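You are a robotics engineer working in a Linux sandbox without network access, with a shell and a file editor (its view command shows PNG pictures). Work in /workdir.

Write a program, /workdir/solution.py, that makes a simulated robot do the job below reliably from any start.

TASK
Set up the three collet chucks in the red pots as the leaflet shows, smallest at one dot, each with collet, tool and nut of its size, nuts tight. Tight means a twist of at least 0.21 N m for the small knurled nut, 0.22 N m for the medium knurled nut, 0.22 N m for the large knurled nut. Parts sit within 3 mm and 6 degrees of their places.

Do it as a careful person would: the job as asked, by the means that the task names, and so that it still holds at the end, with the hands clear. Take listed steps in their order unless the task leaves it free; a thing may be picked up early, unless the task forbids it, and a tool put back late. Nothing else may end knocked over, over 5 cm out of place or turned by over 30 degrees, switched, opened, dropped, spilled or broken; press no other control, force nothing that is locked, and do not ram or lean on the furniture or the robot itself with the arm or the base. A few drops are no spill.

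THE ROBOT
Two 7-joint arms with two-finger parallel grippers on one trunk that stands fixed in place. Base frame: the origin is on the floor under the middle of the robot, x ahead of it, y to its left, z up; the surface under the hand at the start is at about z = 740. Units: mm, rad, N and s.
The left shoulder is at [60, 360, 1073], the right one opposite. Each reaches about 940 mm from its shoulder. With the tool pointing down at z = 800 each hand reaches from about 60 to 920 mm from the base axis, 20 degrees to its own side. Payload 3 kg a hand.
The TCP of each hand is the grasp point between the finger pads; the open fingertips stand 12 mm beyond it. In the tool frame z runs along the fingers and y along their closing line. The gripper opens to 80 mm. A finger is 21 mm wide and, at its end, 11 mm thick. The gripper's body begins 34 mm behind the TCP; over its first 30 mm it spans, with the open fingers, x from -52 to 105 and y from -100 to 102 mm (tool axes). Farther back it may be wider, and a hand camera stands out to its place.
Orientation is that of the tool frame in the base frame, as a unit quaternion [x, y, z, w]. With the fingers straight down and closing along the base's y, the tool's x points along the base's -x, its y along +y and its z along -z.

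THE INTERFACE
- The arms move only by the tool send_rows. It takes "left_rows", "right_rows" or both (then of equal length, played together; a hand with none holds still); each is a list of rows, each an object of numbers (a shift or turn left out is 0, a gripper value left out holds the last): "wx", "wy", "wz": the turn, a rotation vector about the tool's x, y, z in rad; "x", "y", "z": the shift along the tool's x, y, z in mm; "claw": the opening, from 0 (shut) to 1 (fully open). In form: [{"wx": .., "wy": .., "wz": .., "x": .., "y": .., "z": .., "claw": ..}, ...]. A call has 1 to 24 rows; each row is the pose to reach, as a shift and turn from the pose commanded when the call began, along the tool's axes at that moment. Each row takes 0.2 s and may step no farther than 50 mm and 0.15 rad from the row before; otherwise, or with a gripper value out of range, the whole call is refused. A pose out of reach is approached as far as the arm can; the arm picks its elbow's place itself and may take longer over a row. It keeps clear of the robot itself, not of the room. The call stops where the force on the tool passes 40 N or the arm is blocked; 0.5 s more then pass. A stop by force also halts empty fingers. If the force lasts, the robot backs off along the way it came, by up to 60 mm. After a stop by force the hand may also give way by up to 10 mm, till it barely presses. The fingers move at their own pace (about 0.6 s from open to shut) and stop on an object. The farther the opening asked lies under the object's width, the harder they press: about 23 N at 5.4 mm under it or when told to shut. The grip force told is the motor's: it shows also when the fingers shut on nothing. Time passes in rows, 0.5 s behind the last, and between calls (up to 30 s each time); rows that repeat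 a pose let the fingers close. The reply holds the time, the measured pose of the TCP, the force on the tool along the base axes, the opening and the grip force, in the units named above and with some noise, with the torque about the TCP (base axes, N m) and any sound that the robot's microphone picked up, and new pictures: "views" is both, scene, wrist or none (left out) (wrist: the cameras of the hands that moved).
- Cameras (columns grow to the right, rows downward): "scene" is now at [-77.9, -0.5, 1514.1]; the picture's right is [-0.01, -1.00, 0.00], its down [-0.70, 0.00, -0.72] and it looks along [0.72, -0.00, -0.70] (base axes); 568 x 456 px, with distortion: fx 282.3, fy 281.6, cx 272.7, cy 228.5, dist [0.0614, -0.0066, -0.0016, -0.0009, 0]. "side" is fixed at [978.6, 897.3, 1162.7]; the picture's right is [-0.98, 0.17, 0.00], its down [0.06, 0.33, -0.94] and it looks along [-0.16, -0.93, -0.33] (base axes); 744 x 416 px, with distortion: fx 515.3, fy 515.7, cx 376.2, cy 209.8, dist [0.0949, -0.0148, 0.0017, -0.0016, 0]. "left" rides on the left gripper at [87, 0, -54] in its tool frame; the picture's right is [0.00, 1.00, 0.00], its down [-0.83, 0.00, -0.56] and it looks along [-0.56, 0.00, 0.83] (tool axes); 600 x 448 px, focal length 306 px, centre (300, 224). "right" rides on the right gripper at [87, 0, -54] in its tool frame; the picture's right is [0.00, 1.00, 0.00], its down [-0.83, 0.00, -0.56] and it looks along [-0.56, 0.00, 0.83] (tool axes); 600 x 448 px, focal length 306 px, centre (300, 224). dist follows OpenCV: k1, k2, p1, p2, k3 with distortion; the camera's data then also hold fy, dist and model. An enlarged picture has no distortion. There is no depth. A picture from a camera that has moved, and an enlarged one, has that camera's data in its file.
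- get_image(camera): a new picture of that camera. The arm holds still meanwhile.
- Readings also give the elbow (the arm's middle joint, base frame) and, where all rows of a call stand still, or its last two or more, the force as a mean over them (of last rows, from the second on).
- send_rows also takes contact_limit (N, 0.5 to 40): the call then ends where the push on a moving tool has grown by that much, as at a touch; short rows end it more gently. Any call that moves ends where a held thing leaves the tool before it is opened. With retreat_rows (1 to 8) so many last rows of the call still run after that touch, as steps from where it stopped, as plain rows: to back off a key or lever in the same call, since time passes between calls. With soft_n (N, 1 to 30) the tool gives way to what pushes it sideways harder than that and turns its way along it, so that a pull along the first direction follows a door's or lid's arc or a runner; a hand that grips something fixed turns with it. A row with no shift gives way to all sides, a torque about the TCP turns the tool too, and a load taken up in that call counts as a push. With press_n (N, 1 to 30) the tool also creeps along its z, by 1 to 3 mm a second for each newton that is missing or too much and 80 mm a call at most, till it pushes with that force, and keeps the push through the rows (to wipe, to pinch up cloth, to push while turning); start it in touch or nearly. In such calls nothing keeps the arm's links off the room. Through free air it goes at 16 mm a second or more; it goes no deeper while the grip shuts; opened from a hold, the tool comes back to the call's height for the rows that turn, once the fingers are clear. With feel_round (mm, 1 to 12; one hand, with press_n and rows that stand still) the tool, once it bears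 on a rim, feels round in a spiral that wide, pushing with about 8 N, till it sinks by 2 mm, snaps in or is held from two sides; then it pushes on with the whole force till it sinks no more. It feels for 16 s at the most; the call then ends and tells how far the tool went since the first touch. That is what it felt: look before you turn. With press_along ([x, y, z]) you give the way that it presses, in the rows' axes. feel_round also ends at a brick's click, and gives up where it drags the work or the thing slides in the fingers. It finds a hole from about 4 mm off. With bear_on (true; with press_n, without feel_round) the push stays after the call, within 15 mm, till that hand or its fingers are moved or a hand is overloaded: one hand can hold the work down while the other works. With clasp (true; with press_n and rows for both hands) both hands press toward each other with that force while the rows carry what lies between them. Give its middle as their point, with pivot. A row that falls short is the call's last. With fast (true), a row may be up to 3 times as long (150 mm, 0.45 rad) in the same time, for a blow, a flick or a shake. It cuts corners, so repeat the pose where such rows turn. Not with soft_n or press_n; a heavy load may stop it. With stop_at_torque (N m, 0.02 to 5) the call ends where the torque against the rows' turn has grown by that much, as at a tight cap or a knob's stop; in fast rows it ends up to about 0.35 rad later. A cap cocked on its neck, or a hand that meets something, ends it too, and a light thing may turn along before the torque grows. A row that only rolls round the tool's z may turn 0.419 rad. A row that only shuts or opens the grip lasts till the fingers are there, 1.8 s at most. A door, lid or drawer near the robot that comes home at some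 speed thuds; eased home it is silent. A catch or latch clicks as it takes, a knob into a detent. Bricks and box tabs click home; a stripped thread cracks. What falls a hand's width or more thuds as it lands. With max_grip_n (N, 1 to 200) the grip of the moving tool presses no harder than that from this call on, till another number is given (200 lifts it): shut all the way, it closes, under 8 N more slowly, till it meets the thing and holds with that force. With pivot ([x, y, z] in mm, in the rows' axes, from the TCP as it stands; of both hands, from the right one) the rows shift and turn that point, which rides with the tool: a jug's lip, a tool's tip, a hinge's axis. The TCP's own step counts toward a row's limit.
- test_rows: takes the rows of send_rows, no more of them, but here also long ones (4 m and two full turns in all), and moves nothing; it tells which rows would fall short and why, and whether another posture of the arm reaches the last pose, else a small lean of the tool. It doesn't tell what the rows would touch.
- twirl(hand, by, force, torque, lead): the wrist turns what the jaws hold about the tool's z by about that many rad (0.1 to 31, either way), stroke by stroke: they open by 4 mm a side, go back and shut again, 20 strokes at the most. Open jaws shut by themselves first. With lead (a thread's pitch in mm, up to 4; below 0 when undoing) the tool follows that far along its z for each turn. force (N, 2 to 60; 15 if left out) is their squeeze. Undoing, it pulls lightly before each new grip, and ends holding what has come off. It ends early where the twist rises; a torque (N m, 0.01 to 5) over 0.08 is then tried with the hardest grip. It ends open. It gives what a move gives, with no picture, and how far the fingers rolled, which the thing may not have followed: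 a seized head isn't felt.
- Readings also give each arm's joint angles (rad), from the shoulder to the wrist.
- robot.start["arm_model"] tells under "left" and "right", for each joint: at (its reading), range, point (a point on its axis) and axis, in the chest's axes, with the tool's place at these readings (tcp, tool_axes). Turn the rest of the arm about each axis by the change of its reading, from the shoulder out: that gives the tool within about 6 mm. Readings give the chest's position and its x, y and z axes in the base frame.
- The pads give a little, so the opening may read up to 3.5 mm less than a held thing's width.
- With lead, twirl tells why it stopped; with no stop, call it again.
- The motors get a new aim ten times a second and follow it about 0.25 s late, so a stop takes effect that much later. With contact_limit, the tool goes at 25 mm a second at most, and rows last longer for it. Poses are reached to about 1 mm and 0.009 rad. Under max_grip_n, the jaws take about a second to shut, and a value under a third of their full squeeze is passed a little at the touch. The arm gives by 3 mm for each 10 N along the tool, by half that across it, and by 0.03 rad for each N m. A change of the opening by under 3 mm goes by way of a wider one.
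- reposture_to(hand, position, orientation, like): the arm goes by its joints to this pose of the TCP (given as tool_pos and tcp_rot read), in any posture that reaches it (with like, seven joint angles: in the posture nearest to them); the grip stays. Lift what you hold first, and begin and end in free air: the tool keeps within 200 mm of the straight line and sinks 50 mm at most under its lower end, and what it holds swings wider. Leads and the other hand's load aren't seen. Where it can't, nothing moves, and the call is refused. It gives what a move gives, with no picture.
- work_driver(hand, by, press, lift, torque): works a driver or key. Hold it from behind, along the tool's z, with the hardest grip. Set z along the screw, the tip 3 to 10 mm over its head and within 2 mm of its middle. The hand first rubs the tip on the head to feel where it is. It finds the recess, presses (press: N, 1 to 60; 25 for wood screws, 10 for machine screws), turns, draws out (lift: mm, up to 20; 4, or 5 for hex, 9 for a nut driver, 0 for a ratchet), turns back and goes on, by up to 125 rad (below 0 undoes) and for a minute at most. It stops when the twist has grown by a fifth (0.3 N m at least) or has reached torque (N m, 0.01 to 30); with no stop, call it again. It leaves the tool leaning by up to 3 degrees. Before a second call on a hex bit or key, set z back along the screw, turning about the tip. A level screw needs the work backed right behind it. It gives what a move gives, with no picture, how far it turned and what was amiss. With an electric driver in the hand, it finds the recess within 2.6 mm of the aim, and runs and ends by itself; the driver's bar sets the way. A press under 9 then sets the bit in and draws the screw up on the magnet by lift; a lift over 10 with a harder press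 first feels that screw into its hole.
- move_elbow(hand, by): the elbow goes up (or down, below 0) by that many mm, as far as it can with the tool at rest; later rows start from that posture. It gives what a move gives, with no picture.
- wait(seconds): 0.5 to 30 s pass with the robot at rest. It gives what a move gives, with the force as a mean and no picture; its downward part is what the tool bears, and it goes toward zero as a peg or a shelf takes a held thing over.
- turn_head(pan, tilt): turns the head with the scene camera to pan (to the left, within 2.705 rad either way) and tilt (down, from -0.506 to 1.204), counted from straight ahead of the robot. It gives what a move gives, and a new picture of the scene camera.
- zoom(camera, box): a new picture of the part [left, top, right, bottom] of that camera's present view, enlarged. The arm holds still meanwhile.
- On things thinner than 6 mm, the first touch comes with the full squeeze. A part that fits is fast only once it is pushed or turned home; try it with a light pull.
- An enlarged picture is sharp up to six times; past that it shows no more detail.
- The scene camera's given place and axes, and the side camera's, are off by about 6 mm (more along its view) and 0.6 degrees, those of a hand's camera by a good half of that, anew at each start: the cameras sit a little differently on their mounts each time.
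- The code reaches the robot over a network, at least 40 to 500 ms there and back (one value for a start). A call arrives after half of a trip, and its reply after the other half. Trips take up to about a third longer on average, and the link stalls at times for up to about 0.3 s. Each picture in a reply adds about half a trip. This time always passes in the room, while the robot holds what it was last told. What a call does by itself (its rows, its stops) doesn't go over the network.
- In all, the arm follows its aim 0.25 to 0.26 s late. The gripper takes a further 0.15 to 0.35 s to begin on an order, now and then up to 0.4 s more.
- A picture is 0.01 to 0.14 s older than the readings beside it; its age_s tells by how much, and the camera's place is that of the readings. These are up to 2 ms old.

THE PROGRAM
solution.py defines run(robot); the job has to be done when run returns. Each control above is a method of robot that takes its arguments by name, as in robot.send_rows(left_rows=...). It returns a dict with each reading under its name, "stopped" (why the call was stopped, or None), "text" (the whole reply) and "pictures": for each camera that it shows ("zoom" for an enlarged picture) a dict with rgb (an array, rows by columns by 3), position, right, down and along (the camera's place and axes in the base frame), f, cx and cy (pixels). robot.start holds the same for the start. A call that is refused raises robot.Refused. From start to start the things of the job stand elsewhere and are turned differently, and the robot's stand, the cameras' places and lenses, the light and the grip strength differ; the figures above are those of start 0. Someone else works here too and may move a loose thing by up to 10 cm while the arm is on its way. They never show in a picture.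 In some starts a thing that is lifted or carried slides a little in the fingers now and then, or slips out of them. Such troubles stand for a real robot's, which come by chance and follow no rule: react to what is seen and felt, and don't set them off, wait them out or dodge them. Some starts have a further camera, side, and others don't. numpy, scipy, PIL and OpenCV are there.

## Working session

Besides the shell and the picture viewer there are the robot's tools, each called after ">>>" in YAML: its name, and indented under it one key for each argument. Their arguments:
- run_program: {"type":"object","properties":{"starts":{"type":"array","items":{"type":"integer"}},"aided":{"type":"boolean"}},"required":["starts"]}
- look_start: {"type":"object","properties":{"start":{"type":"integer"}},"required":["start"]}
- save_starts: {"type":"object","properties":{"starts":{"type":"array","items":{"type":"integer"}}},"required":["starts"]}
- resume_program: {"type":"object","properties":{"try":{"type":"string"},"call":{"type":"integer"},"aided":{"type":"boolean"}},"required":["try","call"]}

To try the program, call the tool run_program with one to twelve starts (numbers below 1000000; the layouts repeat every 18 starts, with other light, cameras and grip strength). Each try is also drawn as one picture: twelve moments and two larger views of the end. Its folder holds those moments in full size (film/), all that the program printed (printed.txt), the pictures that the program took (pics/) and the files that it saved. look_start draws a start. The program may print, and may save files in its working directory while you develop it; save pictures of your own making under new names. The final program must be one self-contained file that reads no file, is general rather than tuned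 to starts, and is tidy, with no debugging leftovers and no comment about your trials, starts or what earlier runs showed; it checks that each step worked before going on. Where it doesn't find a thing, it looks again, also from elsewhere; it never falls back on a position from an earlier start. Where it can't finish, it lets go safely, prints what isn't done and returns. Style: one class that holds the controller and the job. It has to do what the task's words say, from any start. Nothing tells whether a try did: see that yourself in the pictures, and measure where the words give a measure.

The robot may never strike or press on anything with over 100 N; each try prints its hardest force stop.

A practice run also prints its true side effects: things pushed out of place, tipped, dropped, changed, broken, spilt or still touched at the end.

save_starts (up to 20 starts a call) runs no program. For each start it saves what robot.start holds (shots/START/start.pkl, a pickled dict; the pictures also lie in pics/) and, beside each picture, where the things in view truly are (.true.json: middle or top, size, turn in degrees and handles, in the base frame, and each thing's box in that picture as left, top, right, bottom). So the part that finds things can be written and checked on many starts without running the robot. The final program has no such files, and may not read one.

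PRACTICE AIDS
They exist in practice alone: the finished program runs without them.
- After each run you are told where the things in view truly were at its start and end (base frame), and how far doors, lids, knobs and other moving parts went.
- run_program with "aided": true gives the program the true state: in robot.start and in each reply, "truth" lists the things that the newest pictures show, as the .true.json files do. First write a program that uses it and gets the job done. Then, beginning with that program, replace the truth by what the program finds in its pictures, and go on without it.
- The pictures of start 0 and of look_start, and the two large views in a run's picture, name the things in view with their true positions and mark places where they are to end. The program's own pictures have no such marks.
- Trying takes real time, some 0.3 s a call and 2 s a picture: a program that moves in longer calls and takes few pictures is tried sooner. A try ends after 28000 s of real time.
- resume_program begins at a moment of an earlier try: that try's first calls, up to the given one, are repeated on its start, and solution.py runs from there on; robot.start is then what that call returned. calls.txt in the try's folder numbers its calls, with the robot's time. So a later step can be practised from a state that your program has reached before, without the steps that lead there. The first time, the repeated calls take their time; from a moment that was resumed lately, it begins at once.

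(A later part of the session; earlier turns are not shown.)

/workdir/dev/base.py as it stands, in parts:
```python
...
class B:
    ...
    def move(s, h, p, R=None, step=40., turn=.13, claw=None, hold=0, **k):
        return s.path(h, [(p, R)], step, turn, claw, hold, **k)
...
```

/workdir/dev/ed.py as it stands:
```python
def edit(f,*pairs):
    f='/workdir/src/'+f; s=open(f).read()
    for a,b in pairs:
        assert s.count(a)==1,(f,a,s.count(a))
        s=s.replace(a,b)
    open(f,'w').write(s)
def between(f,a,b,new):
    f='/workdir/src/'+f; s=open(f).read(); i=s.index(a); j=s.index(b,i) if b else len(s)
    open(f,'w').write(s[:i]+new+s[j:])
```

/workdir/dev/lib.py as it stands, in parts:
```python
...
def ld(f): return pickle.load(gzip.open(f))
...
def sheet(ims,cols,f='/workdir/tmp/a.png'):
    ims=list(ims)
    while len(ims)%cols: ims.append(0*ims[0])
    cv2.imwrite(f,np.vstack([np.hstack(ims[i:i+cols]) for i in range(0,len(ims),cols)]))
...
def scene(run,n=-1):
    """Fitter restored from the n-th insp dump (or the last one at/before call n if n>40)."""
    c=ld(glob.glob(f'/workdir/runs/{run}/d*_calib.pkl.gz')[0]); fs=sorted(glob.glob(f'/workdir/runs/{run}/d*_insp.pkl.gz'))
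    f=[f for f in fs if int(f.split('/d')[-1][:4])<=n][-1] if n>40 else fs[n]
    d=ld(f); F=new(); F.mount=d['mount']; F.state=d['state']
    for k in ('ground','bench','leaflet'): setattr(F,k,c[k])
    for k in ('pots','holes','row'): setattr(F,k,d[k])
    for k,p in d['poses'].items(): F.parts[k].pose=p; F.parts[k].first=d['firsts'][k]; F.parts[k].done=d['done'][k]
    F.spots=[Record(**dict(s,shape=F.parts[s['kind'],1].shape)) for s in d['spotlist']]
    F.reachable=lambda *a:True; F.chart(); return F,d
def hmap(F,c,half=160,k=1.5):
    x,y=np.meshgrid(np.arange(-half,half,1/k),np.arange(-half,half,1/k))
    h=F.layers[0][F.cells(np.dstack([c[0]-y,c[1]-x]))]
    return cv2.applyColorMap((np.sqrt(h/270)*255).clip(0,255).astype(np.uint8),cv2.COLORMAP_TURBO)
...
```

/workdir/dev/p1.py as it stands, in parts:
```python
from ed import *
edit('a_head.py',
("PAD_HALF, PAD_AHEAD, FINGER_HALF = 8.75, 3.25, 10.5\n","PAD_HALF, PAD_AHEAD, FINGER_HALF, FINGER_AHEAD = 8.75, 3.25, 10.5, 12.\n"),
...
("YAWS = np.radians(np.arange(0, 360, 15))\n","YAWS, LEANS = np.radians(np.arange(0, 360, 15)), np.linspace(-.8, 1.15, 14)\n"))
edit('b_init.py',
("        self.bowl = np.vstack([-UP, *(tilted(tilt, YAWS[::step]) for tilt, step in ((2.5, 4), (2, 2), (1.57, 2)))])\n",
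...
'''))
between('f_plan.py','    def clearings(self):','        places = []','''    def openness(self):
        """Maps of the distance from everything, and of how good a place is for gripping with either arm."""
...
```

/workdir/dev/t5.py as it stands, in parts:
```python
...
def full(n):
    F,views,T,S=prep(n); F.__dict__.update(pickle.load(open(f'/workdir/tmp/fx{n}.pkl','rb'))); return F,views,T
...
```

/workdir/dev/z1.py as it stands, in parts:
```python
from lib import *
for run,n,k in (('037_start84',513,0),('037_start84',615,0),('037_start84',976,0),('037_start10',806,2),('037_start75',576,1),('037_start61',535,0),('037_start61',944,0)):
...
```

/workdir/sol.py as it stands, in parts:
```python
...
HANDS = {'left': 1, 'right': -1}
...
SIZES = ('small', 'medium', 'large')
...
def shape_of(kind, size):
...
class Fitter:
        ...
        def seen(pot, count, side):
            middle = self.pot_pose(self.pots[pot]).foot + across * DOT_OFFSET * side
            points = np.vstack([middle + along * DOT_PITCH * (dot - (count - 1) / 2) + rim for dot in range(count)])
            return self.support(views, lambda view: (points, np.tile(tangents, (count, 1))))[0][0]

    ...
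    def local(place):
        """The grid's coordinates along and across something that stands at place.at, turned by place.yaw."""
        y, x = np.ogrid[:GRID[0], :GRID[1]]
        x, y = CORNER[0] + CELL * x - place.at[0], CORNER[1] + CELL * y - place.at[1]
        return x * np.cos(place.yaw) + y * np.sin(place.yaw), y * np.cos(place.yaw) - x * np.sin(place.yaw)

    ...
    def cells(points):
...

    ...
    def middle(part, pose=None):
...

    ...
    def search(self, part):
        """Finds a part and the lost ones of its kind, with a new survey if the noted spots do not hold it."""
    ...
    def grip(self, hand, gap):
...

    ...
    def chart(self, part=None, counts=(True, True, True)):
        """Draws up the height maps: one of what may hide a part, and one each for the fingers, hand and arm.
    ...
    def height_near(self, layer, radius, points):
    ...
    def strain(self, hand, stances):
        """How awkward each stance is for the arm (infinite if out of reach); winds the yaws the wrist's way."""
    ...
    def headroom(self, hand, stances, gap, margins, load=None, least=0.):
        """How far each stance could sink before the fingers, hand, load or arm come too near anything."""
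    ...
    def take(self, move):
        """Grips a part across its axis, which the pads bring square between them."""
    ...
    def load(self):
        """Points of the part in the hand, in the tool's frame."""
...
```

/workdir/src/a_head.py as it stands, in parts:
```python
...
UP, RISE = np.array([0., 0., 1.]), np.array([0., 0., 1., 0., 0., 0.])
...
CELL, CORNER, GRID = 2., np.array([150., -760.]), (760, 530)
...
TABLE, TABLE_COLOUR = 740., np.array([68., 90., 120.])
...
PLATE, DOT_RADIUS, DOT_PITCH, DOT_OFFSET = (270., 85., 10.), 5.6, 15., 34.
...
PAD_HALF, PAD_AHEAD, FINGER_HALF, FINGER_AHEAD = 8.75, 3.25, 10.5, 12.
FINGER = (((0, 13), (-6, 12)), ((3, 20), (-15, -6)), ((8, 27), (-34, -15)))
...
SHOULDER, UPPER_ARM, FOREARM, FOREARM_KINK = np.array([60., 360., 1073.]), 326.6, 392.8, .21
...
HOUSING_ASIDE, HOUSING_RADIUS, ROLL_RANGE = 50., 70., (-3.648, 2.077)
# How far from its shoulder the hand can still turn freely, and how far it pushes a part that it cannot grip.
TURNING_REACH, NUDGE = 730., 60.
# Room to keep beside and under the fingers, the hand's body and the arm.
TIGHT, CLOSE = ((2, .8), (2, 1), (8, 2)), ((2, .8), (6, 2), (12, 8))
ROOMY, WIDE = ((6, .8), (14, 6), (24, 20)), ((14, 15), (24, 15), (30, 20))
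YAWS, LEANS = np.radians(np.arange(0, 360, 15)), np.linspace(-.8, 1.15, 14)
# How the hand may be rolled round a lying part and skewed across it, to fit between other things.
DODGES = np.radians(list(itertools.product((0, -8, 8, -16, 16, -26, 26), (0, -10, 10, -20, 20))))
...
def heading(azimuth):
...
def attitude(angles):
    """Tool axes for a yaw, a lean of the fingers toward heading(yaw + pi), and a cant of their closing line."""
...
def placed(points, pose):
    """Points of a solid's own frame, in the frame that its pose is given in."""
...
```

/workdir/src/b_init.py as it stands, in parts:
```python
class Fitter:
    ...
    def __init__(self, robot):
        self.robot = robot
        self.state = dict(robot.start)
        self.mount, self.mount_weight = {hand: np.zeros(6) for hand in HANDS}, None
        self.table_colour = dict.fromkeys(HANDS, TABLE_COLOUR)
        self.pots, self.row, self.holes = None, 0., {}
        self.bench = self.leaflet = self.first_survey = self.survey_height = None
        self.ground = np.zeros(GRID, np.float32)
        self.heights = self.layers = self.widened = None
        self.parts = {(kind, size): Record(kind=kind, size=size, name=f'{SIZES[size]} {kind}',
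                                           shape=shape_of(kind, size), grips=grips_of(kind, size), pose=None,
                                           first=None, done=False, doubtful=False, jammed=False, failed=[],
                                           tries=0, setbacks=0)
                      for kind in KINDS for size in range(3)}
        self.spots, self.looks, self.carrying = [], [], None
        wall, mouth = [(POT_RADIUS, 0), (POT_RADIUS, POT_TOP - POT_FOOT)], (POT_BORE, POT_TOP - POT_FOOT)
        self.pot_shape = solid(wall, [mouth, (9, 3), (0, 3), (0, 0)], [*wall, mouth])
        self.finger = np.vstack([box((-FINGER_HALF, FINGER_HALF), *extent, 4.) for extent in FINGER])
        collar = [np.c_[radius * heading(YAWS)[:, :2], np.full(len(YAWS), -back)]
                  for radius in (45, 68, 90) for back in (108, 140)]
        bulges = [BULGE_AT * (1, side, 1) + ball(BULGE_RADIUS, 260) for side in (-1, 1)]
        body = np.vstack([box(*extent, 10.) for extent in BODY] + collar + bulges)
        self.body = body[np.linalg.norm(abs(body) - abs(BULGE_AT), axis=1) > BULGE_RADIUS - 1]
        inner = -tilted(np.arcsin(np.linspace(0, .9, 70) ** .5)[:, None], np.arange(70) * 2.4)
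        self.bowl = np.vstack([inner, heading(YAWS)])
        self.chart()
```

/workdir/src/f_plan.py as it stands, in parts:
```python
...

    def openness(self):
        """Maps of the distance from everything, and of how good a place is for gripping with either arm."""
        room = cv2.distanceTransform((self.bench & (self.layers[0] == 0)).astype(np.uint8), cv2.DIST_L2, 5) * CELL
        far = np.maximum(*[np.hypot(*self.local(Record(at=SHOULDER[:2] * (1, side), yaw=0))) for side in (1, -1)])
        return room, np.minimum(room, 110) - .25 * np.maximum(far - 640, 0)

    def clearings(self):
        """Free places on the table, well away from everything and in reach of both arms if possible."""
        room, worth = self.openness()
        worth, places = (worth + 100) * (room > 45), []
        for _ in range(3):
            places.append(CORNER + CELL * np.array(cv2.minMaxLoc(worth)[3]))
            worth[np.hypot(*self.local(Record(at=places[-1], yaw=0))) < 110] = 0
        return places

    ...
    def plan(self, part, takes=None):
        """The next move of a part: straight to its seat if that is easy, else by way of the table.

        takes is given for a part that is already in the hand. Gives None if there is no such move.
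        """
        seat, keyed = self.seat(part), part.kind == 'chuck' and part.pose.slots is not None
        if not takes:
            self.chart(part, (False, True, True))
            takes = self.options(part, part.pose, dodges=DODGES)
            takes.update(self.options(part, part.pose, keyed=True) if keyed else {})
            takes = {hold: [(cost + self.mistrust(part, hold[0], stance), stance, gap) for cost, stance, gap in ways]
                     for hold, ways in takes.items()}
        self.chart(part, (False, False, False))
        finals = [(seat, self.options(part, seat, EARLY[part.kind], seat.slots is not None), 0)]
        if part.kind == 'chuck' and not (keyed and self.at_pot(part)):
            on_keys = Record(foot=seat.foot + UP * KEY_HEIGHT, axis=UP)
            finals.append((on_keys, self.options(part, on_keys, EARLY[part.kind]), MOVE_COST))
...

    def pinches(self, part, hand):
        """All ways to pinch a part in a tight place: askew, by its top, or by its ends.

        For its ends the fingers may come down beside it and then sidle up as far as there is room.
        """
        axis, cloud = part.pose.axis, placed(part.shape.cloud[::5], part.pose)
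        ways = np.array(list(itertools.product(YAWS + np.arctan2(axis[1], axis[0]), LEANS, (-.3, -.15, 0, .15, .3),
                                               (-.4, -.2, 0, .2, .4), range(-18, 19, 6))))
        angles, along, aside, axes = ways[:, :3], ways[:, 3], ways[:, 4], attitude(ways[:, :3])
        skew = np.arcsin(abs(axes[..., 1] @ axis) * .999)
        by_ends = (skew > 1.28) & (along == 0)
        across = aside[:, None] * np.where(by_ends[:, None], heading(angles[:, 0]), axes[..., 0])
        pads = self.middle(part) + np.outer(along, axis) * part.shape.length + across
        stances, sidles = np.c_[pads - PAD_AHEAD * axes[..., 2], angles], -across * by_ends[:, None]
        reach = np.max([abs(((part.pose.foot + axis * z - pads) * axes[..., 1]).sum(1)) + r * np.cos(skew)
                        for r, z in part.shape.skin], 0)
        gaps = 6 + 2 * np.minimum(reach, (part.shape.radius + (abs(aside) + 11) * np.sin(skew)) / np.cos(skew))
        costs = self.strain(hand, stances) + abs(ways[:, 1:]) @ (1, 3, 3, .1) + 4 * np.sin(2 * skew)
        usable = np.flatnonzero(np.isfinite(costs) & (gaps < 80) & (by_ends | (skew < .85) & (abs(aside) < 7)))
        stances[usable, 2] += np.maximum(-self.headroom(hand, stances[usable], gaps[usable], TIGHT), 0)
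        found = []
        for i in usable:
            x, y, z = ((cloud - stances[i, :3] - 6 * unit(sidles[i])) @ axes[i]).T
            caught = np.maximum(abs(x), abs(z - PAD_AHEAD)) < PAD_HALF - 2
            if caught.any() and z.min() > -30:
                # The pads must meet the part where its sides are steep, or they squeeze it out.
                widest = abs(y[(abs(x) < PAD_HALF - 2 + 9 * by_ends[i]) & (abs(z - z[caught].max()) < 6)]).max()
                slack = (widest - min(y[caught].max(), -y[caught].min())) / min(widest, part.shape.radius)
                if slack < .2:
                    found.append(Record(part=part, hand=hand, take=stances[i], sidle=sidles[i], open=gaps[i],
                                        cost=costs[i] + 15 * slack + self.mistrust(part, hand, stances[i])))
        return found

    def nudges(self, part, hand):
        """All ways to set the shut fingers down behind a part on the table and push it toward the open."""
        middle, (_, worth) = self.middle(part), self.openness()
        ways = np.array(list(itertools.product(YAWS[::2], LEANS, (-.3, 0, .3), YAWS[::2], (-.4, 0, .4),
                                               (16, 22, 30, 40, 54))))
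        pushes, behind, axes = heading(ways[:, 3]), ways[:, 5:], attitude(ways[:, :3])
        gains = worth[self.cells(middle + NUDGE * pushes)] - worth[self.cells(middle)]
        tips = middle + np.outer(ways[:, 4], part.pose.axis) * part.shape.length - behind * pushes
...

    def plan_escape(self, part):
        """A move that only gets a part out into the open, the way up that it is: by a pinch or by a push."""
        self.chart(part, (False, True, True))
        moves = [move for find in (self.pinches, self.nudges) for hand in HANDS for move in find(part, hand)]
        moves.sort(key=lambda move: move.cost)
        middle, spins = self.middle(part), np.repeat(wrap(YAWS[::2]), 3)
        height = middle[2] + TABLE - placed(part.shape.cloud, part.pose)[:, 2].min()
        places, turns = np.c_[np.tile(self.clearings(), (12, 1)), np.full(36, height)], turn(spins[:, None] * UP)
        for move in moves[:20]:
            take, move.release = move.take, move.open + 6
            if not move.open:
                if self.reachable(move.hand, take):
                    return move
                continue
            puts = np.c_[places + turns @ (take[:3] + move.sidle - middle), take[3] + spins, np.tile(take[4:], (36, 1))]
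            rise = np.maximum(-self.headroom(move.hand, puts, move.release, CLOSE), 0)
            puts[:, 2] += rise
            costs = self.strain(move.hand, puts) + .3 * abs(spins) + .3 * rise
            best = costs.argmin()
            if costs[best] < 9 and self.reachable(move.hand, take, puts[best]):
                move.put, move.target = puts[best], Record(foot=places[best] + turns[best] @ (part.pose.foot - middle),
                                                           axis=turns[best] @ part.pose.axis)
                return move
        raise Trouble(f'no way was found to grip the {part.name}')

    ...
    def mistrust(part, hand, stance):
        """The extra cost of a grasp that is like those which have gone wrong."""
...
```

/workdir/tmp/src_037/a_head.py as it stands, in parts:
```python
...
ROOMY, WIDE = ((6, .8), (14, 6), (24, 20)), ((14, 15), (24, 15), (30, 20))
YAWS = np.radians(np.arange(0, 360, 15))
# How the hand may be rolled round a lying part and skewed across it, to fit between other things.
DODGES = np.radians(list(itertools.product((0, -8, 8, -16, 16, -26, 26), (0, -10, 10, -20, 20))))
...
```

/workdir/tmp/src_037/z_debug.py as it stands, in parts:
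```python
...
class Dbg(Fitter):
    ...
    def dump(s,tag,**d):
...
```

```bash
cd /workdir/dev && cat > z4.py <<'E'
import glob,re,numpy as np
for f in sorted(glob.glob('/workdir/runs/0[23]*/printed.txt')):
    L=[re.sub(' +',' ',l) for l in open(f).read().split('\n')]
    pots=[l for l in L if 'dots' in l]
    if not pots: continue
    P=np.array(re.search(r'dots \[(.*?)\]',pots[-1])[1].split(),float).reshape(3,2)
    for i,l in enumerate(L):
        if 'DROP at' in l:
            pl=[x for x in L[:i] if 'PLAN ' in x or 'ESCAPE' in x][-1]; name=re.search(r'(small|medium|large) \w+',pl).group(0)
            if 'tool' not in name: continue
            at=np.array(re.search(r'at \[(.*?)\]',l)[1].split(),float)[:3]
            nxt=[x for x in L[i:] if '= '+name in x or 'FAILED '+name in x][:1]
            if not nxt: continue
            to=np.array(re.search(name+r' \[(.*?)\]',nxt[0])[1].replace(',',' ').split(),float)
            print(f[14:-12].ljust(12),name.ljust(12),at.round(),'pot dist',round(np.linalg.norm(P-at[:2],axis=1).min()),'->',to,'moved',round(np.linalg.norm(to[:2]-at[:2])))
E
python z4.py
```

```text
026_start10  small tool   [654.  22. 930.] pot dist 37 -> [656.  23. 784.] moved 2
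026_start10  medium tool  [659.   0. 936.] pot dist 40 -> [741.  -5. 745.] moved 82
026_start14  small tool   [580. -16. 933.] pot dist 35 -> [ 794. -123.  804.] moved 239
026_start14  medium tool  [ 597. -115.  939.] pot dist 37 -> [ 661. -118.  745.] moved 64
026_start14  large tool   [ 614. -234.  846.] pot dist 104 -> [ 622. -200.  744.] moved 35
026_start7   small tool   [636.  37. 936.] pot dist 41 -> [636.  37. 784.] moved 0
026_start7   medium tool  [633. -33. 938.] pot dist 35 -> [821. 112. 745.] moved 238
026_start7   large tool   [ 636. -122.  940.] pot dist 36 -> [ 673. -118.  753.] moved 37
027_start1   small tool   [ 728. -138.  883.] pot dist 114 -> [ 686. -157.  744.] moved 46
027_start1   large tool   [671. -41. 943.] pot dist 1 -> [671. -41. 868.] moved 0
027_start11  small tool   [521. 140. 928.] pot dist 1 -> [616. 121. 744.] moved 97
027_start11  large tool   [ 565. -135.  856.] pot dist 105 -> [ 535. -207.  746.] moved 78
027_start14  small tool   [ 620. -201.  884.] pot dist 79 -> [ 690. -208.  744.] moved 70
027_start14  medium tool  [ 615. -164.  913.] pot dist 51 -> [ 769. -143.  745.] moved 155
027_start3   small tool   [620.  89. 928.] pot dist 1 -> [620.  90. 871.] moved 1
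027_start3   medium tool  [621.   0. 942.] pot dist 1 -> [621.  -0. 869.] moved 0
027_start3   large tool   [621. -89. 934.] pot dist 1 -> [620. -90. 868.] moved 1
027_start6   small tool   [ 618. -132.  910.] pot dist 63 -> [ 704. -125.  744.] moved 86
027_start6   medium tool  [584. -33. 938.] pot dist 36 -> [709. -83. 745.] moved 134
027_start6   large tool   [572. -90. 934.] pot dist 2 -> [569. -90. 868.] moved 3
027_start9   small tool   [ 643. -156.  884.] pot dist 181 -> [ 603. -162.  744.] moved 41
027_start9   medium tool  [609.   4. 936.] pot dist 40 -> [667. -28. 747.] moved 66
029_start38  medium tool  [619. -50. 933.] pot dist 1 -> [677.  66. 745.] moved 130
029_start38  large tool   [ 640. -187.  915.] pot dist 51 -> [ 845. -178.  749.] moved 205
029_start41  small tool   [620. 140. 939.] pot dist 0 -> [651.  99. 755.] moved 51
029_start41  medium tool  [631.  16. 936.] pot dist 36 -> [789.  49. 745.] moved 161
029_start41  large tool   [ 672. -151.  860.] pot dist 123 -> [ 626. -176.  745.] moved 53
029_start43  small tool   [627.  73. 936.] pot dist 18 -> [840.  14. 742.] moved 221
029_start43  medium tool  [622.   1. 940.] pot dist 2 -> [614. -37. 756.] moved 39
029_start43  large tool   [620. -91. 945.] pot dist 1 -> [ 640. -228.  746.] moved 138
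029_start46  small tool   [ 695. -164.  883.] pot dist 190 -> [ 748. -241.  744.] moved 93
029_start46  large tool   [620.  10. 934.] pot dist 1 -> [619.   9. 868.] moved 1
029_start50  small tool   [570.  40. 938.] pot dist 0 -> [534.  -9. 754.] moved 61
029_start50  medium tool  [ 634. -212.  846.] pot dist 97 -> [ 709. -195.  745.] moved 77
029_start50  large tool   [ 569. -143.  943.] pot dist 3 -> [ 562. -193.  746.] moved 51
029_start52  small tool   [656. -28. 932.] pot dist 38 -> [681. -34. 744.] moved 26
029_start52  medium tool  [ 688. -125.  870.] pot dist 109 -> [ 709. -174.  780.] moved 53
029_start52  large tool   [642. -89. 918.] pot dist 54 -> [672. -81. 746.] moved 31
037_start10  small tool   [637.  95. 932.] pot dist 17 -> [679.  25. 751.] moved 81
037_start10  large tool   [620.   8. 944.] pot dist 2 -> [881. -95. 746.] moved 280
037_start59  small tool   [625. 122. 935.] pot dist 18 -> [753. 204. 744.] moved 152
037_start59  medium tool  [621.  51. 942.] pot dist 1 -> [ 710. -174.  780.] moved 242
037_start59  large tool   [633. -71. 938.] pot dist 33 -> [ 702. -121.  747.] moved 85
037_start61  small tool   [ 662. -114.  931.] pot dist 48 -> [824. -71. 745.] moved 168
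037_start61  medium tool  [621.   2. 938.] pot dist 2 -> [ 555. -131.  746.] moved 148
037_start61  large tool   [621. -90. 934.] pot dist 1 -> [621. -90. 868.] moved 1
037_start73  small tool   [668. 138. 936.] pot dist 2 -> [671. 139. 871.] moved 3
037_start73  medium tool  [722. -78. 895.] pot dist 64 -> [747. -91. 746.] moved 28
037_start73  large tool   [ 731. -168.  844.] pot dist 141 -> [ 760. -231.  781.] moved 70
037_start75  small tool   [ 700. -299.  884.] pot dist 224 -> [ 710. -336.  778.] moved 39
037_start75  medium tool  [621.   0. 941.] pot dist 1 -> [863.  32. 746.] moved 244
037_start75  large tool   [ 644. -140.  917.] pot dist 56 -> [ 633. -156.  747.] moved 20
037_start84  small tool   [613. -17. 932.] pot dist 51 -> [800.  44. 745.] moved 197
037_start84  medium tool  [640. -76. 874.] pot dist 111 -> [720.   6. 746.] moved 115
037_start87  small tool   [680. -39. 883.] pot dist 116 -> [659. -82. 744.] moved 47
037_start87  medium tool  [672.  22. 894.] pot dist 64 -> [667. -37. 746.] moved 59
037_start87  large tool   [620.  61. 943.] pot dist 2 -> [647. -73. 746.] moved 137
037_start9   small tool   [ 656. -218.  880.] pot dist 243 -> [ 660. -236.  778.] moved 19
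037_start9   medium tool  [569.  99. 932.] pot dist 1 -> [569.  99. 869.] moved 0
037_start9   large tool   [570.   9. 935.] pot dist 1 -> [571.   9. 868.] moved 1
```

```bash
cd /workdir/dev && cat > z5.py <<'E'
from lib import *
import re
cases=[]
for f in sorted(glob.glob('/workdir/runs/0[23]*/printed.txt')):
    run=f.split('/')[3]
    if run<'026': continue
    L=open(f).read().split('\n'); seen=[]
    for i,l in enumerate(L):
        m=re.match(r'\[(\d+) \d+s\] NOPLAN (\w+) (\w+)',l)
        if not m: continue
        n,key=int(m[1]),(m[3],SIZES.index(m[2]))
        prev=[x for x in L[:i] if f'= {m[2]} {m[3]}' in x]
        if not prev: continue
        n0=int(prev[-1][1:].split()[0]); c=np.array(re.search(m[3]+r' \[(.*?)\]',prev[-1])[1].split(),float)
        if any(k==key and np.linalg.norm(c-q)<12 for k,q in seen): continue
        seen.append((key,c)); pose=None
        for g in sorted(glob.glob(f'/workdir/runs/{run}/d*_insp.pkl.gz'))[::-1]:
            if int(g.split('/d')[-1][:4])>n0: continue
            d=ld(g)
            for k,q in zip(d['keys'],d['fits']):
                if k==key and q and np.linalg.norm(q.foot+q.axis*shape_of(*key).length/2-c)<2: pose=q
            if pose or int(g.split('/d')[-1][:4])<n0-60: break
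        res=[x for x in L[i+1:i+5] if 'took' in x or 'again' in x][:1]
        if pose: cases.append((run,n,key,pose,re.sub(r'^\[.*?\] +','',res[0])[:40] if res else ''))
pickle.dump(cases,open('/workdir/tmp/noplan.pkl','wb')); print(len(cases))
E
cat > z6.py <<'E'
from lib import *
for run,n,key,pose,res in pickle.load(open('/workdir/tmp/noplan.pkl','rb')):
    F,d=scene(run,n); F.ground[F.ground==np.float32(11.4)]=10; p=F.parts[key]; p.pose=pose; p.pose.slots=None; p.doubtful=False
    for q in F.parts.values(): q.first=q.pose and q.first
    F.chart(p,(False,True,True)); o=''
    for f in [F.pinches]+([F.nudges] if hasattr(F,'nudges') else []):
        P=sorted((m for h in HANDS for m in f(p,h)),key=lambda x:x.cost); o+=f' | {len(P):4d}'+(f' {P[0].cost:4.1f} {P[0].hand[0]} lean{P[0].take[4]:5.2f} gap{P[0].open:3.0f} s{np.linalg.norm(P[0].sidle):3.0f}' if P else ' '*29)
    print(run.ljust(12),str(n).rjust(4),key[0][:4],key[1],str(F.middle(p).round()).ljust(18),o,res,flush=True)
E
export OMP_NUM_THREADS=1; timeout 200 python z5.py; mkdir -p ../tmp/old; cat ../tmp/src_037/[a-y]_*.py > ../tmp/old/sol.py; (sed "s#^from lib import#import sys; sys.path.insert(0,'/workdir/tmp/old'); import sol\nfrom lib import#" z6.py > z6o.py; timeout 350 python z6o.py > ../tmp/z6o.txt) & timeout 350 python z6.py; wait; cut -c1-80 ../tmp/z6o.txt
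```

```text
36
027_start1    925 coll 1 [ 846. -108.  750.]  |    1  6.4 r lean-0.35 gap 40 s  6 |    0                              the hand did not get down to the medium 
027_start1   1411 tool 0 [ 686. -157.  744.]  |    5  2.6 r lean-0.20 gap 14 s  0 |    0                              the hand met something beside the small 
027_start11   511 chuc 1 [550.  93. 774.]    |  164  1.4 l lean-0.20 gap 52 s  0 |    0                              no way was found to grip the medium chuc
027_start11  1576 tool 2 [ 535. -207.  746.]  |    0                              |    0                              took 69.2 43.4 N
027_start11  1642 tool 0 [616. 121. 744.]    |    2  6.3 l lean 0.10 gap 28 s  0 |    0                              no way was found to grip the small tool;
027_start14  1291 tool 1 [ 769. -143.  745.]  |    0                              |    0                              no way was found to grip the medium tool
027_start3   1441 nut 0 [593. -42. 763.]    |    0                              |    0                              no way was found to grip the small nut; 
027_start3   1551 nut 0 [604. -52. 763.]    |    0                              |    0                              no way was found to grip the small nut; 
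027_start6   1482 tool 0 [ 675. -121.  744.]  |    0                              |    0                              no way was found to grip the small tool;
027_start6   1493 tool 1 [709. -83. 745.]    |    0                              |    0                              no way was found to grip the medium tool
029_start38   686 coll 0 [ 684. -172.  748.]  |    7  4.8 r lean 0.25 gap 31 s  0 |    0                              took 14.3 36.9 N
029_start38  1104 tool 1 [677.  66. 745.]    |    5  1.5 l lean-0.05 gap 16 s  0 |    2  7.9 l lean-0.20 gap  0 s 90 took 8.4 36.7 N
029_start38  1372 tool 2 [ 845. -178.  749.]  |    1  6.0 r lean-0.20 gap 79 s 12 |    0                              no way was found to grip the large tool;
029_start41   728 coll 1 [651. -99. 750.]    |   18  4.6 r lean 0.55 gap 34 s  0 |    0                              the hand did not get down to the medium 
029_start41   792 coll 0 [ 733. -131.  748.]  |    4  5.6 r lean-0.05 gap 41 s  0 |    0                              took 28.2 44.8 N
029_start41  1211 tool 0 [666. 229. 744.]    |    0                              |    0                              no way was found to grip the small tool;
029_start41  1331 tool 1 [789.  49. 745.]    |    0                              |    0                              no way was found to grip the medium tool
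029_start41  1450 tool 2 [ 626. -176.  745.]  |    2 11.9 r lean 0.70 gap 39 s  0 |    0                              the large tool may have been moved; tryi
029_start43  1375 tool 0 [840.  14. 742.]    |    0                              |    0                              no way was found to grip the small tool;
029_start43  1491 tool 1 [614. -37. 756.]    |    0                              |    0                              no way was found to grip the medium tool
029_start43  1604 tool 2 [ 640. -228.  746.]  |   24  0.7 r lean 0.10 gap 79 s  0 |    0                              took 70.9 38.8 N
029_start46  1023 tool 0 [ 748. -241.  744.]  |   21  1.3 r lean-0.05 gap 14 s  0 |   71  7.1 r lean-0.20 gap  0 s 82 took 7.0 23.0 N
029_start50  1317 tool 2 [ 562. -193.  746.]  |    0                              |    0                              no way was found to grip the large tool;
029_start52   781 tool 0 [681. -34. 744.]    |    0                              |    0                              took 64.5 43.7 N
029_start52  1037 tool 2 [672. -81. 746.]    |    7  3.5 r lean-0.20 gap 79 s  6 |    0                              took 70.8 43.1 N
036_start76   274 coll 0 [ 700. -322.  754.]  |    0                              |    0                              took 16.0 28.9 N
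036_start9    834 tool 0 [606.  46. 758.]    |    2  5.0 l lean-0.50 gap 73 s 12 |    0                              the small tool may have been moved; tryi
037_start10   750 tool 2 [881. -95. 746.]    |    0                              |    0                              no way was found to grip the large tool;
037_start59   541 tool 0 [753. 204. 744.]    |    3  1.2 l lean 0.10 gap 72 s  6 |    4  7.9 l lean-0.05 gap  0 s114 took 64.6 27.6 N
037_start61   535 tool 0 [824. -71. 745.]    |    0                              |    0                              took 0.0 24.8 N
037_start75   576 tool 1 [863.  32. 746.]    |    0                              |    0                              no way was found to grip the medium tool
037_start75   694 tool 2 [ 633. -156.  747.]  |   12  0.9 r lean 0.25 gap 18 s  0 |    0                              took 10.4 44.5 N
037_start84   513 tool 0 [800.  44. 745.]    |    0                              |   20  7.8 l lean-0.20 gap  0 s 82 took 0.5 23.8 N
037_start84   615 tool 0 [830.  63. 742.]    |    0                              |    0                              the left hand did not get through: stopp
037_start84   887 tool 0 [827.  56. 753.]    |    0                              |    0                              took 0.0 23.6 N
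037_start87   956 tool 2 [541. 163. 747.]    |   25  1.0 r lean-0.20 gap 79 s  0 |   87  6.4 r lean 0.55 gap  0 s 90 took 71.1 44.9 N
027_start1    925 coll 1 [ 846. -108.  750.]  |    2  5.9 r lean-0.35 gap 40 s  
027_start1   1411 tool 0 [ 686. -157.  744.]  |   11  2.6 r lean-0.20 gap 14 s  
027_start11   511 chuc 1 [550.  93. 774.]    |  164  1.4 l lean-0.20 gap 52 s  0
027_start11  1576 tool 2 [ 535. -207.  746.]  |   86  2.6 l lean-0.20 gap 79 s 1
027_start11  1642 tool 0 [616. 121. 744.]    |    6  5.4 l lean 0.10 gap 28 s  0
027_start14  1291 tool 1 [ 769. -143.  745.]  |    4  3.1 r lean-0.20 gap 76 s 1
027_start3   1441 nut 0 [593. -42. 763.]    |    0                              
027_start3   1551 nut 0 [604. -52. 763.]    |    0                              
027_start6   1482 tool 0 [ 675. -121.  744.]  |    0                            
027_start6   1493 tool 1 [709. -83. 745.]    |    0                             
029_start38   686 coll 0 [ 684. -172.  748.]  |    8  4.8 r lean 0.25 gap 31 s  
029_start38  1104 tool 1 [677.  66. 745.]    |   10  1.5 l lean-0.05 gap 16 s  0
029_start38  1372 tool 2 [ 845. -178.  749.]  |    6  3.3 r lean-0.35 gap 79 s 1
029_start41   728 coll 1 [651. -99. 750.]    |   29  3.9 r lean-0.05 gap 40 s 18
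029_start41   792 coll 0 [ 733. -131.  748.]  |   13  5.4 r lean-0.05 gap 36 s  
029_start41  1211 tool 0 [666. 229. 744.]    |    0                             
029_start41  1331 tool 1 [789.  49. 745.]    |    0                             
029_start41  1450 tool 2 [ 626. -176.  745.]  |    2 11.6 r lean 0.55 gap 32 s  
029_start43  1375 tool 0 [840.  14. 742.]    |    6  7.1 l lean-0.50 gap 72 s 12
029_start43  1491 tool 1 [614. -37. 756.]    |    0                             
029_start43  1604 tool 2 [ 640. -228.  746.]  |   76  0.7 r lean 0.10 gap 79 s  
029_start46  1023 tool 0 [ 748. -241.  744.]  |   28  1.3 r lean-0.05 gap 14 s  
029_start50  1317 tool 2 [ 562. -193.  746.]  |    5  3.5 r lean-0.20 gap 79 s 1
029_start52   781 tool 0 [681. -34. 744.]    |   11  2.9 r lean-0.05 gap 72 s 18
029_start52  1037 tool 2 [672. -81. 746.]    |   23  1.5 r lean-0.20 gap 79 s  6
036_start76   274 coll 0 [ 700. -322.  754.]  |    0                            
036_start9    834 tool 0 [606.  46. 758.]    |   21  3.3 l lean-0.50 gap 73 s 12
037_start10   750 tool 2 [881. -95. 746.]    |    1 10.9 r lean 0.70 gap 79 s 18
037_start59   541 tool 0 [753. 204. 744.]    |   21  1.1 l lean-0.05 gap 72 s  0
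037_start61   535 tool 0 [824. -71. 745.]    |    5  5.7 r lean-0.20 gap 72 s 18
037_start75   576 tool 1 [863.  32. 746.]    |    0                             
037_start75   694 tool 2 [ 633. -156.  747.]  |   15  0.9 r lean 0.25 gap 18 s  
037_start84   513 tool 0 [800.  44. 745.]    |   80  3.3 l lean-0.35 gap 72 s  0
037_start84   615 tool 0 [830.  63. 742.]    |    6  5.7 l lean-0.35 gap 72 s 18
037_start84   887 tool 0 [827.  56. 753.]    |   14  5.5 l lean-0.50 gap 72 s 12
037_start87   956 tool 2 [541. 163. 747.]    |  170  0.9 r lean-0.20 gap 79 s  0
```

```bash
cd /workdir/dev && cat > z7.py <<'E'
from lib import *
ims=[]
want=[('027_start3',1441),('027_start3',1551),('027_start6',1482),('027_start6',1493),('029_start41',1211),('029_start41',1331),('029_start43',1491),('036_start76',274),('027_start11',1576),('027_start14',1291),('029_start50',1317),('029_start52',781)]
for run,n,key,pose,res in pickle.load(open('/workdir/tmp/noplan.pkl','rb')):
    if (run,n) not in want: continue
    F,d=scene(run,n); p=F.parts[key]; p.pose=pose; p.doubtful=False
    for q in F.parts.values(): q.first=q.pose and q.first
    F.chart(); im=hmap(F,F.middle(p),130,1.4); cv2.putText(im,f'{run[:3]}_{run[9:]} {n} {key}',(4,14),0,.5,(255,255,255)); cv2.circle(im,(182,182),3,(255,255,255),-1); ims.append(im)
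sheet(ims,4)
E
OMP_NUM_THREADS=1 timeout 300 python z7.py
```

```text
(no output)
```

View /workdir/tmp/a.png

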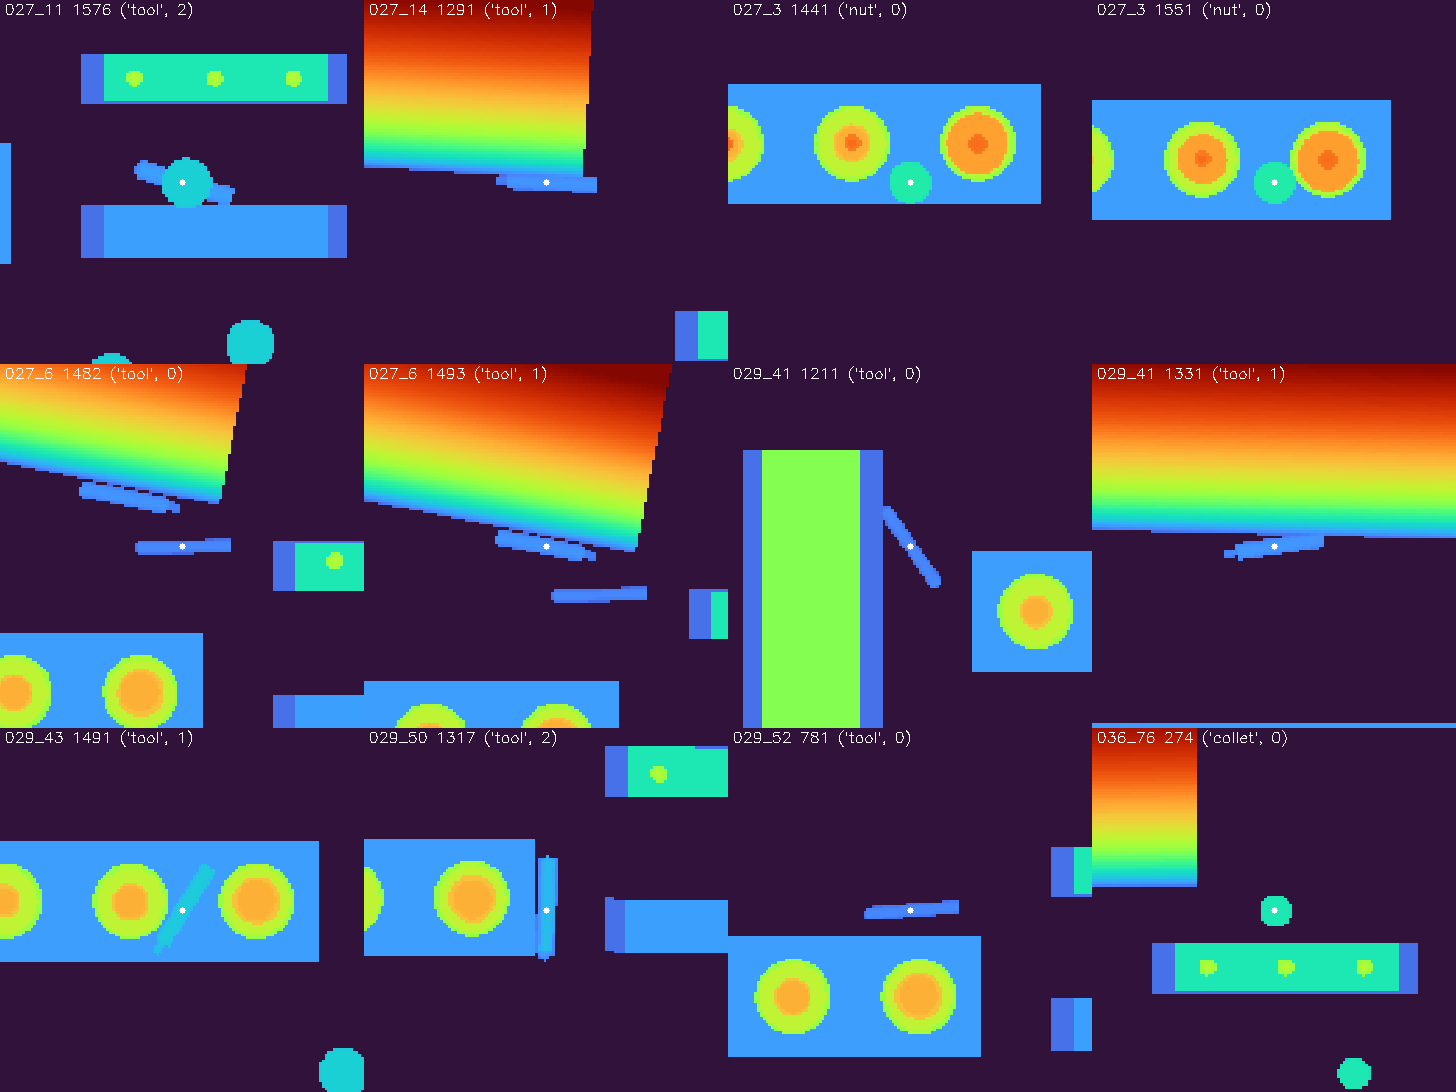

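```bash
cd /workdir/dev && cat > p2.py <<'E'
from ed import *
edit('a_head.py',
("# How far from its shoulder the hand can still turn freely, and how far it pushes a part that it cannot grip.\nTURNING_REACH, NUDGE = 730., 60.\n","# How far from its shoulder the hand can still turn freely.\nTURNING_REACH = 730.\n"),
("YAWS, LEANS = np.radians(np.arange(0, 360, 15)), np.linspace(-.8, 1.15, 14)\n","YAWS = np.radians(np.arange(0, 360, 15))\n"))
between('f_plan.py','    def openness(self):','        for _ in range(3):\n            places.append','''    def openness(self, height):
        """Maps of the distance from all that is over a height, and of how good a place is for gripping."""
        room = cv2.distanceTransform((self.bench & (self.layers[0] <= height)).astype(np.uint8), cv2.DIST_L2, 5) * CELL
        far = np.maximum(*[np.hypot(*self.local(Record(at=SHOULDER[:2] * (1, side), yaw=0))) for side in (1, -1)])
        return room, np.minimum(room, 110) - .25 * np.maximum(far - 640, 0)

    def clearings(self):
        """Free places on the table, well away from everything and in reach of both arms if possible."""
        room, worth = self.openness(0)
        worth, places = (worth + 100) * (room > 45), []
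''')
between('f_plan.py','    def pinches(self, part, hand):','    def plan_escape','''    def pinches(self, part, hand):
        """All ways to pinch a part in a tight place: askew, by its top, or by its ends.

        For its ends the fingers may come down beside it and then sidle up as far as there is room,
        until they have it at the corners of their pads that reach lowest.
        """
        self.chart(part, (False, True, True))
        axis, cloud = part.pose.axis, placed(part.shape.cloud[::5], part.pose)
        ways = np.array(list(itertools.product(YAWS + np.arctan2(axis[1], axis[0]), np.linspace(-.8, 1.15, 14),
                                               (-.3, -.15, 0, .15, .3), (-.4, -.2, 0, .2, .4), range(-18, 19, 6))))
        angles, along, aside, axes = ways[:, :3], ways[:, 3], ways[:, 4], attitude(ways[:, :3])
        skew = np.arcsin(abs(axes[..., 1] @ axis) * .999)
        by_ends = (skew > 1.28) & (along == 0)
        across = np.where(by_ends[:, None], heading(angles[:, 0]), axes[..., 0])
        pads = self.middle(part) + np.outer(along, axis) * part.shape.length + aside[:, None] * across
        stances = np.c_[pads - PAD_AHEAD * axes[..., 2], angles]
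        sidles = -across * (by_ends * (aside + np.clip(15 * angles[:, 1], -4, 4)))[:, None]
        reach = np.max([abs(((part.pose.foot + axis * z - pads) * axes[..., 1]).sum(1)) + r * np.cos(skew)
                        for r, z in part.shape.skin], 0)
        gaps = 6 + 2 * np.minimum(reach, (part.shape.radius + (abs(aside) + 11) * np.sin(skew)) / np.cos(skew))
        costs = (self.strain(hand, stances) + abs(ways[:, 1:]) @ (1, 3, 3, .1) + 4 * np.sin(2 * skew) +
                 np.maximum(aside * angles[:, 1], 0) * by_ends)
        usable = np.flatnonzero(np.isfinite(costs) & (gaps < 80) & (by_ends | (skew < .85) & (abs(aside) < 7)))
        stances[usable, 2] += np.maximum(-self.headroom(hand, stances[usable], gaps[usable], TIGHT), 0)
        found = []
        for i in usable:
            x, y, z = ((cloud - stances[i, :3] - sidles[i]) @ axes[i]).T
            band = abs(x) < PAD_HALF - 2
            caught = band & (abs(z - PAD_AHEAD) < PAD_HALF - 2)
            if caught.any() and z.min() > -30:
                # The pads must meet the part where its sides are steep, or they squeeze it out.
                firmness = min(y[caught].max(), -y[caught].min()) / abs(y[band & (abs(z - z[caught].max()) < 6)]).max()
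                if firmness > .8:
                    found.append(Record(part=part, hand=hand, take=stances[i], sidle=sidles[i], open=gaps[i],
                                        cost=costs[i] + 15 * (1 - firmness) + self.mistrust(part, hand, stances[i])))
        return found

    def nudges(self, part, hand, count=400000):
        """Ways, drawn by lot, to set the shut fingers down beside a part and push it toward the open."""
        self.chart(part, (False, False, False))
        middle, worth = self.middle(part), self.openness(PLATE[2] + 5)[1]
        level = middle[2] + .3 * (placed(part.shape.cloud, part.pose)[:, 2].max() - middle[2])
        lots = self.lots.uniform((-np.pi, -1, -.5, -np.pi, -.5, -1, 14, 0), (np.pi, 1.2, .5, np.pi, .5, 1, 50, 60),
                                 (count, 8))
        azimuth, along, aside, behind, beyond = lots[:, 3:].T[..., None]
        pushes, axes = heading(azimuth[:, 0]), attitude(lots[:, :3])
        tips = (middle + along * part.pose.axis * part.shape.length - behind * pushes +
                aside * part.shape.radius * np.cross(UP, pushes))
        tips[:, 2] = level + abs(axes[:, 2, :2]) @ (FINGER_HALF, FINGER[0][0][1])
        stances, sidles = np.c_[tips - FINGER_AHEAD * axes[..., 2], lots[:, :3]], (behind + beyond) * pushes
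        gains = worth[self.cells(middle + (beyond + FINGER_HALF) * pushes)] - worth[self.cells(middle)]
        path = tips[:, None] + np.linspace(0, 1, 7)[:, None] * sidles[:, None]
        usable = np.flatnonzero((gains > 3) & (self.height_near(0, 10, path).max(1) < level) & (level < TABLE + 45))
        stances, sidles = stances[usable], sidles[usable]
        costs = self.strain(hand, stances) + abs(lots[usable, 4:6]) @ (2, 1) + 8 - gains[usable] / 12
        usable, room = np.flatnonzero(np.isfinite(costs))[:12000], np.full(len(costs), 12.)
        for share in (1, .5, .75, .25, 0):
            if not share:
                self.chart(part)
            way = stances[usable] + share * sidles[usable] @ np.eye(3, 6)
            room[usable] = np.minimum(room[usable], self.headroom(hand, way, 0., TIGHT))
            usable = usable[room[usable] > 0]
        return [Record(part=part, hand=hand, take=stances[i] - RISE * room[i], sidle=sidles[i], open=0.,
                       cost=costs[i] - .2 * room[i] + self.mistrust(part, hand, stances[i])) for i in usable]

''')
edit('f_plan.py',
('''        self.chart(part, (False, True, True))
        moves = [move for find''','''        moves = [move for find'''),
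('''        moves.sort(key=lambda move: move.cost)
''','''        moves.sort(key=lambda move: move.cost)
        self.chart(part, (False, False, False))
'''))
edit('b_init.py',("self.spots, self.looks, self.carrying = [], [], None","self.spots, self.looks, self.carrying, self.lots = [], [], None, np.random.default_rng(0)"))
E
python p2.py && cd .. && ./build.sh && cd dev && sed -i "s#o+=f' | {len(P):4d}'#o+=f' | {len(P):4d}'#; s#print(run.ljust#print(f'{time.time()-t:3.0f}s',run.ljust#; s#o=''#o=''; t=time.time()#" z6.py && export OMP_NUM_THREADS=1 && timeout 570 python z6.py | cut -c1-130
```

```text
  3s 027_start1    925 coll 1 [ 846. -108.  750.]  |    2  7.9 r lean-0.35 gap 40 s 10 |    9  9.2 r lean-0.35 gap  0 s 93 the han
  8s 027_start1   1411 tool 0 [ 686. -157.  744.]  |   11  2.6 r lean-0.20 gap 14 s  0 |   83  7.2 r lean 0.08 gap  0 s 50 the han
 10s 027_start11   511 chuc 1 [550.  93. 774.]    |  164  1.4 l lean-0.20 gap 52 s  0 |   45  5.5 l lean 0.12 gap  0 s 91 no way w
  6s 027_start11  1576 tool 2 [ 535. -207.  746.]  |   46  2.2 l lean-0.20 gap 79 s  9 |    3  9.4 l lean-0.48 gap  0 s 34 took 69
  9s 027_start11  1642 tool 0 [616. 121. 744.]    |    6  5.4 l lean 0.10 gap 28 s  0 |    2  7.5 l lean 0.16 gap  0 s 17 no way w
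  3s 027_start14  1291 tool 1 [ 769. -143.  745.]  |    0                              |   25  3.0 r lean 0.75 gap  0 s 98 no way 
 12s 027_start3   1441 nut 0 [593. -42. 763.]    |    0                              |    1 11.3 l lean 0.80 gap  0 s 74 no way wa
 11s 027_start3   1551 nut 0 [604. -52. 763.]    |    0                              |    0                              no way wa
  8s 027_start6   1482 tool 0 [ 675. -121.  744.]  |    0                              |    0                              no way 
  4s 027_start6   1493 tool 1 [709. -83. 745.]    |    0                              |    0                              no way w
  5s 029_start38   686 coll 0 [ 684. -172.  748.]  |    8  4.8 r lean 0.25 gap 31 s  0 |   25  4.3 r lean-0.30 gap  0 s 91 took 14
  8s 029_start38  1104 tool 1 [677.  66. 745.]    |   10  1.5 l lean-0.05 gap 16 s  0 |   60  5.3 l lean 0.05 gap  0 s 78 took 8.4
  2s 029_start38  1372 tool 2 [ 845. -178.  749.]  |    5  5.9 r lean-0.20 gap 79 s 15 |    0                              no way 
  7s 029_start41   728 coll 1 [651. -99. 750.]    |   28  4.6 r lean 0.55 gap 34 s  0 |   15  4.9 r lean-0.28 gap  0 s 74 the hand
  8s 029_start41   792 coll 0 [ 733. -131.  748.]  |   13  5.4 r lean-0.05 gap 36 s  1 |    8  4.3 r lean 0.06 gap  0 s 60 took 28
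  8s 029_start41  1211 tool 0 [666. 229. 744.]    |    0                              |    4  7.5 l lean-0.05 gap  0 s 34 no way w
  3s 029_start41  1331 tool 1 [789.  49. 745.]    |    1  5.5 l lean-0.20 gap 76 s 15 |    6  8.5 l lean-0.25 gap  0 s105 no way w
  6s 029_start41  1450 tool 2 [ 626. -176.  745.]  |    2 11.6 r lean 0.55 gap 32 s  0 |   13  7.5 r lean-0.38 gap  0 s100 the lar
  2s 029_start43  1375 tool 0 [840.  14. 742.]    |    0                              |    0                              no way w
  9s 029_start43  1491 tool 1 [614. -37. 756.]    |    0                              |    5 10.4 l lean 0.98 gap  0 s 78 no way w
  5s 029_start43  1604 tool 2 [ 640. -228.  746.]  |   70  0.7 r lean 0.10 gap 79 s  1 |   13  8.4 r lean-0.08 gap  0 s 29 took 70
  6s 029_start46  1023 tool 0 [ 748. -241.  744.]  |   23  1.3 r lean-0.05 gap 14 s  0 |  674  4.1 r lean 0.74 gap  0 s 82 took 7.
  5s 029_start50  1317 tool 2 [ 562. -193.  746.]  |    2  7.1 r lean-0.20 gap 79 s 21 |    0                              no way 
  8s 029_start52   781 tool 0 [681. -34. 744.]    |    8  3.8 r lean-0.05 gap 72 s 19 |   27  7.9 r lean-0.33 gap  0 s 51 took 64.
  9s 029_start52  1037 tool 2 [672. -81. 746.]    |   17  2.4 r lean-0.20 gap 79 s  9 |   23  6.8 l lean-0.33 gap  0 s 69 took 70.
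  5s 036_start76   274 coll 0 [ 700. -322.  754.]  |    0                              |    0                              took 16
 10s 036_start9    834 tool 0 [606.  46. 758.]    |   21  8.5 l lean-0.35 gap 72 s 16 |    3  8.9 l lean 0.79 gap  0 s 68 the smal
  4s 037_start10   750 tool 2 [881. -95. 746.]    |    0                              |  313  8.8 r lean-0.33 gap  0 s 56 no way w
  6s 037_start59   541 tool 0 [753. 204. 744.]    |   19  1.1 l lean-0.05 gap 72 s  1 |    9  6.6 l lean 0.03 gap  0 s 36 took 64.
  3s 037_start61   535 tool 0 [824. -71. 745.]    |    1  9.1 r lean-0.20 gap 72 s 21 |   53  8.3 r lean-0.34 gap  0 s 91 took 0.0
  2s 037_start75   576 tool 1 [863.  32. 746.]    |    0                              |    6 10.5 l lean-0.36 gap  0 s 67 no way w
  8s 037_start75   694 tool 2 [ 633. -156.  747.]  |   15  0.9 r lean 0.25 gap 18 s  0 |   31  6.0 r lean 0.18 gap  0 s 55 took 10
  7s 037_start84   513 tool 0 [800.  44. 745.]    |   15  2.7 l lean-0.35 gap 72 s  4 |  284  3.5 l lean-0.14 gap  0 s 91 took 0.5
  2s 037_start84   615 tool 0 [830.  63. 742.]    |    2 10.2 l lean-0.20 gap 72 s 21 |    0                              the left
  2s 037_start84   887 tool 0 [827.  56. 753.]    |    5  8.9 l lean-0.20 gap 72 s 15 |   28  8.1 l lean-0.24 gap  0 s 58 took 0.0
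 11s 037_start87   956 tool 2 [541. 163. 747.]    |   68  0.9 r lean-0.20 gap 79 s  3 |  861  2.8 r lean 0.76 gap  0 s 98 took 71.
```

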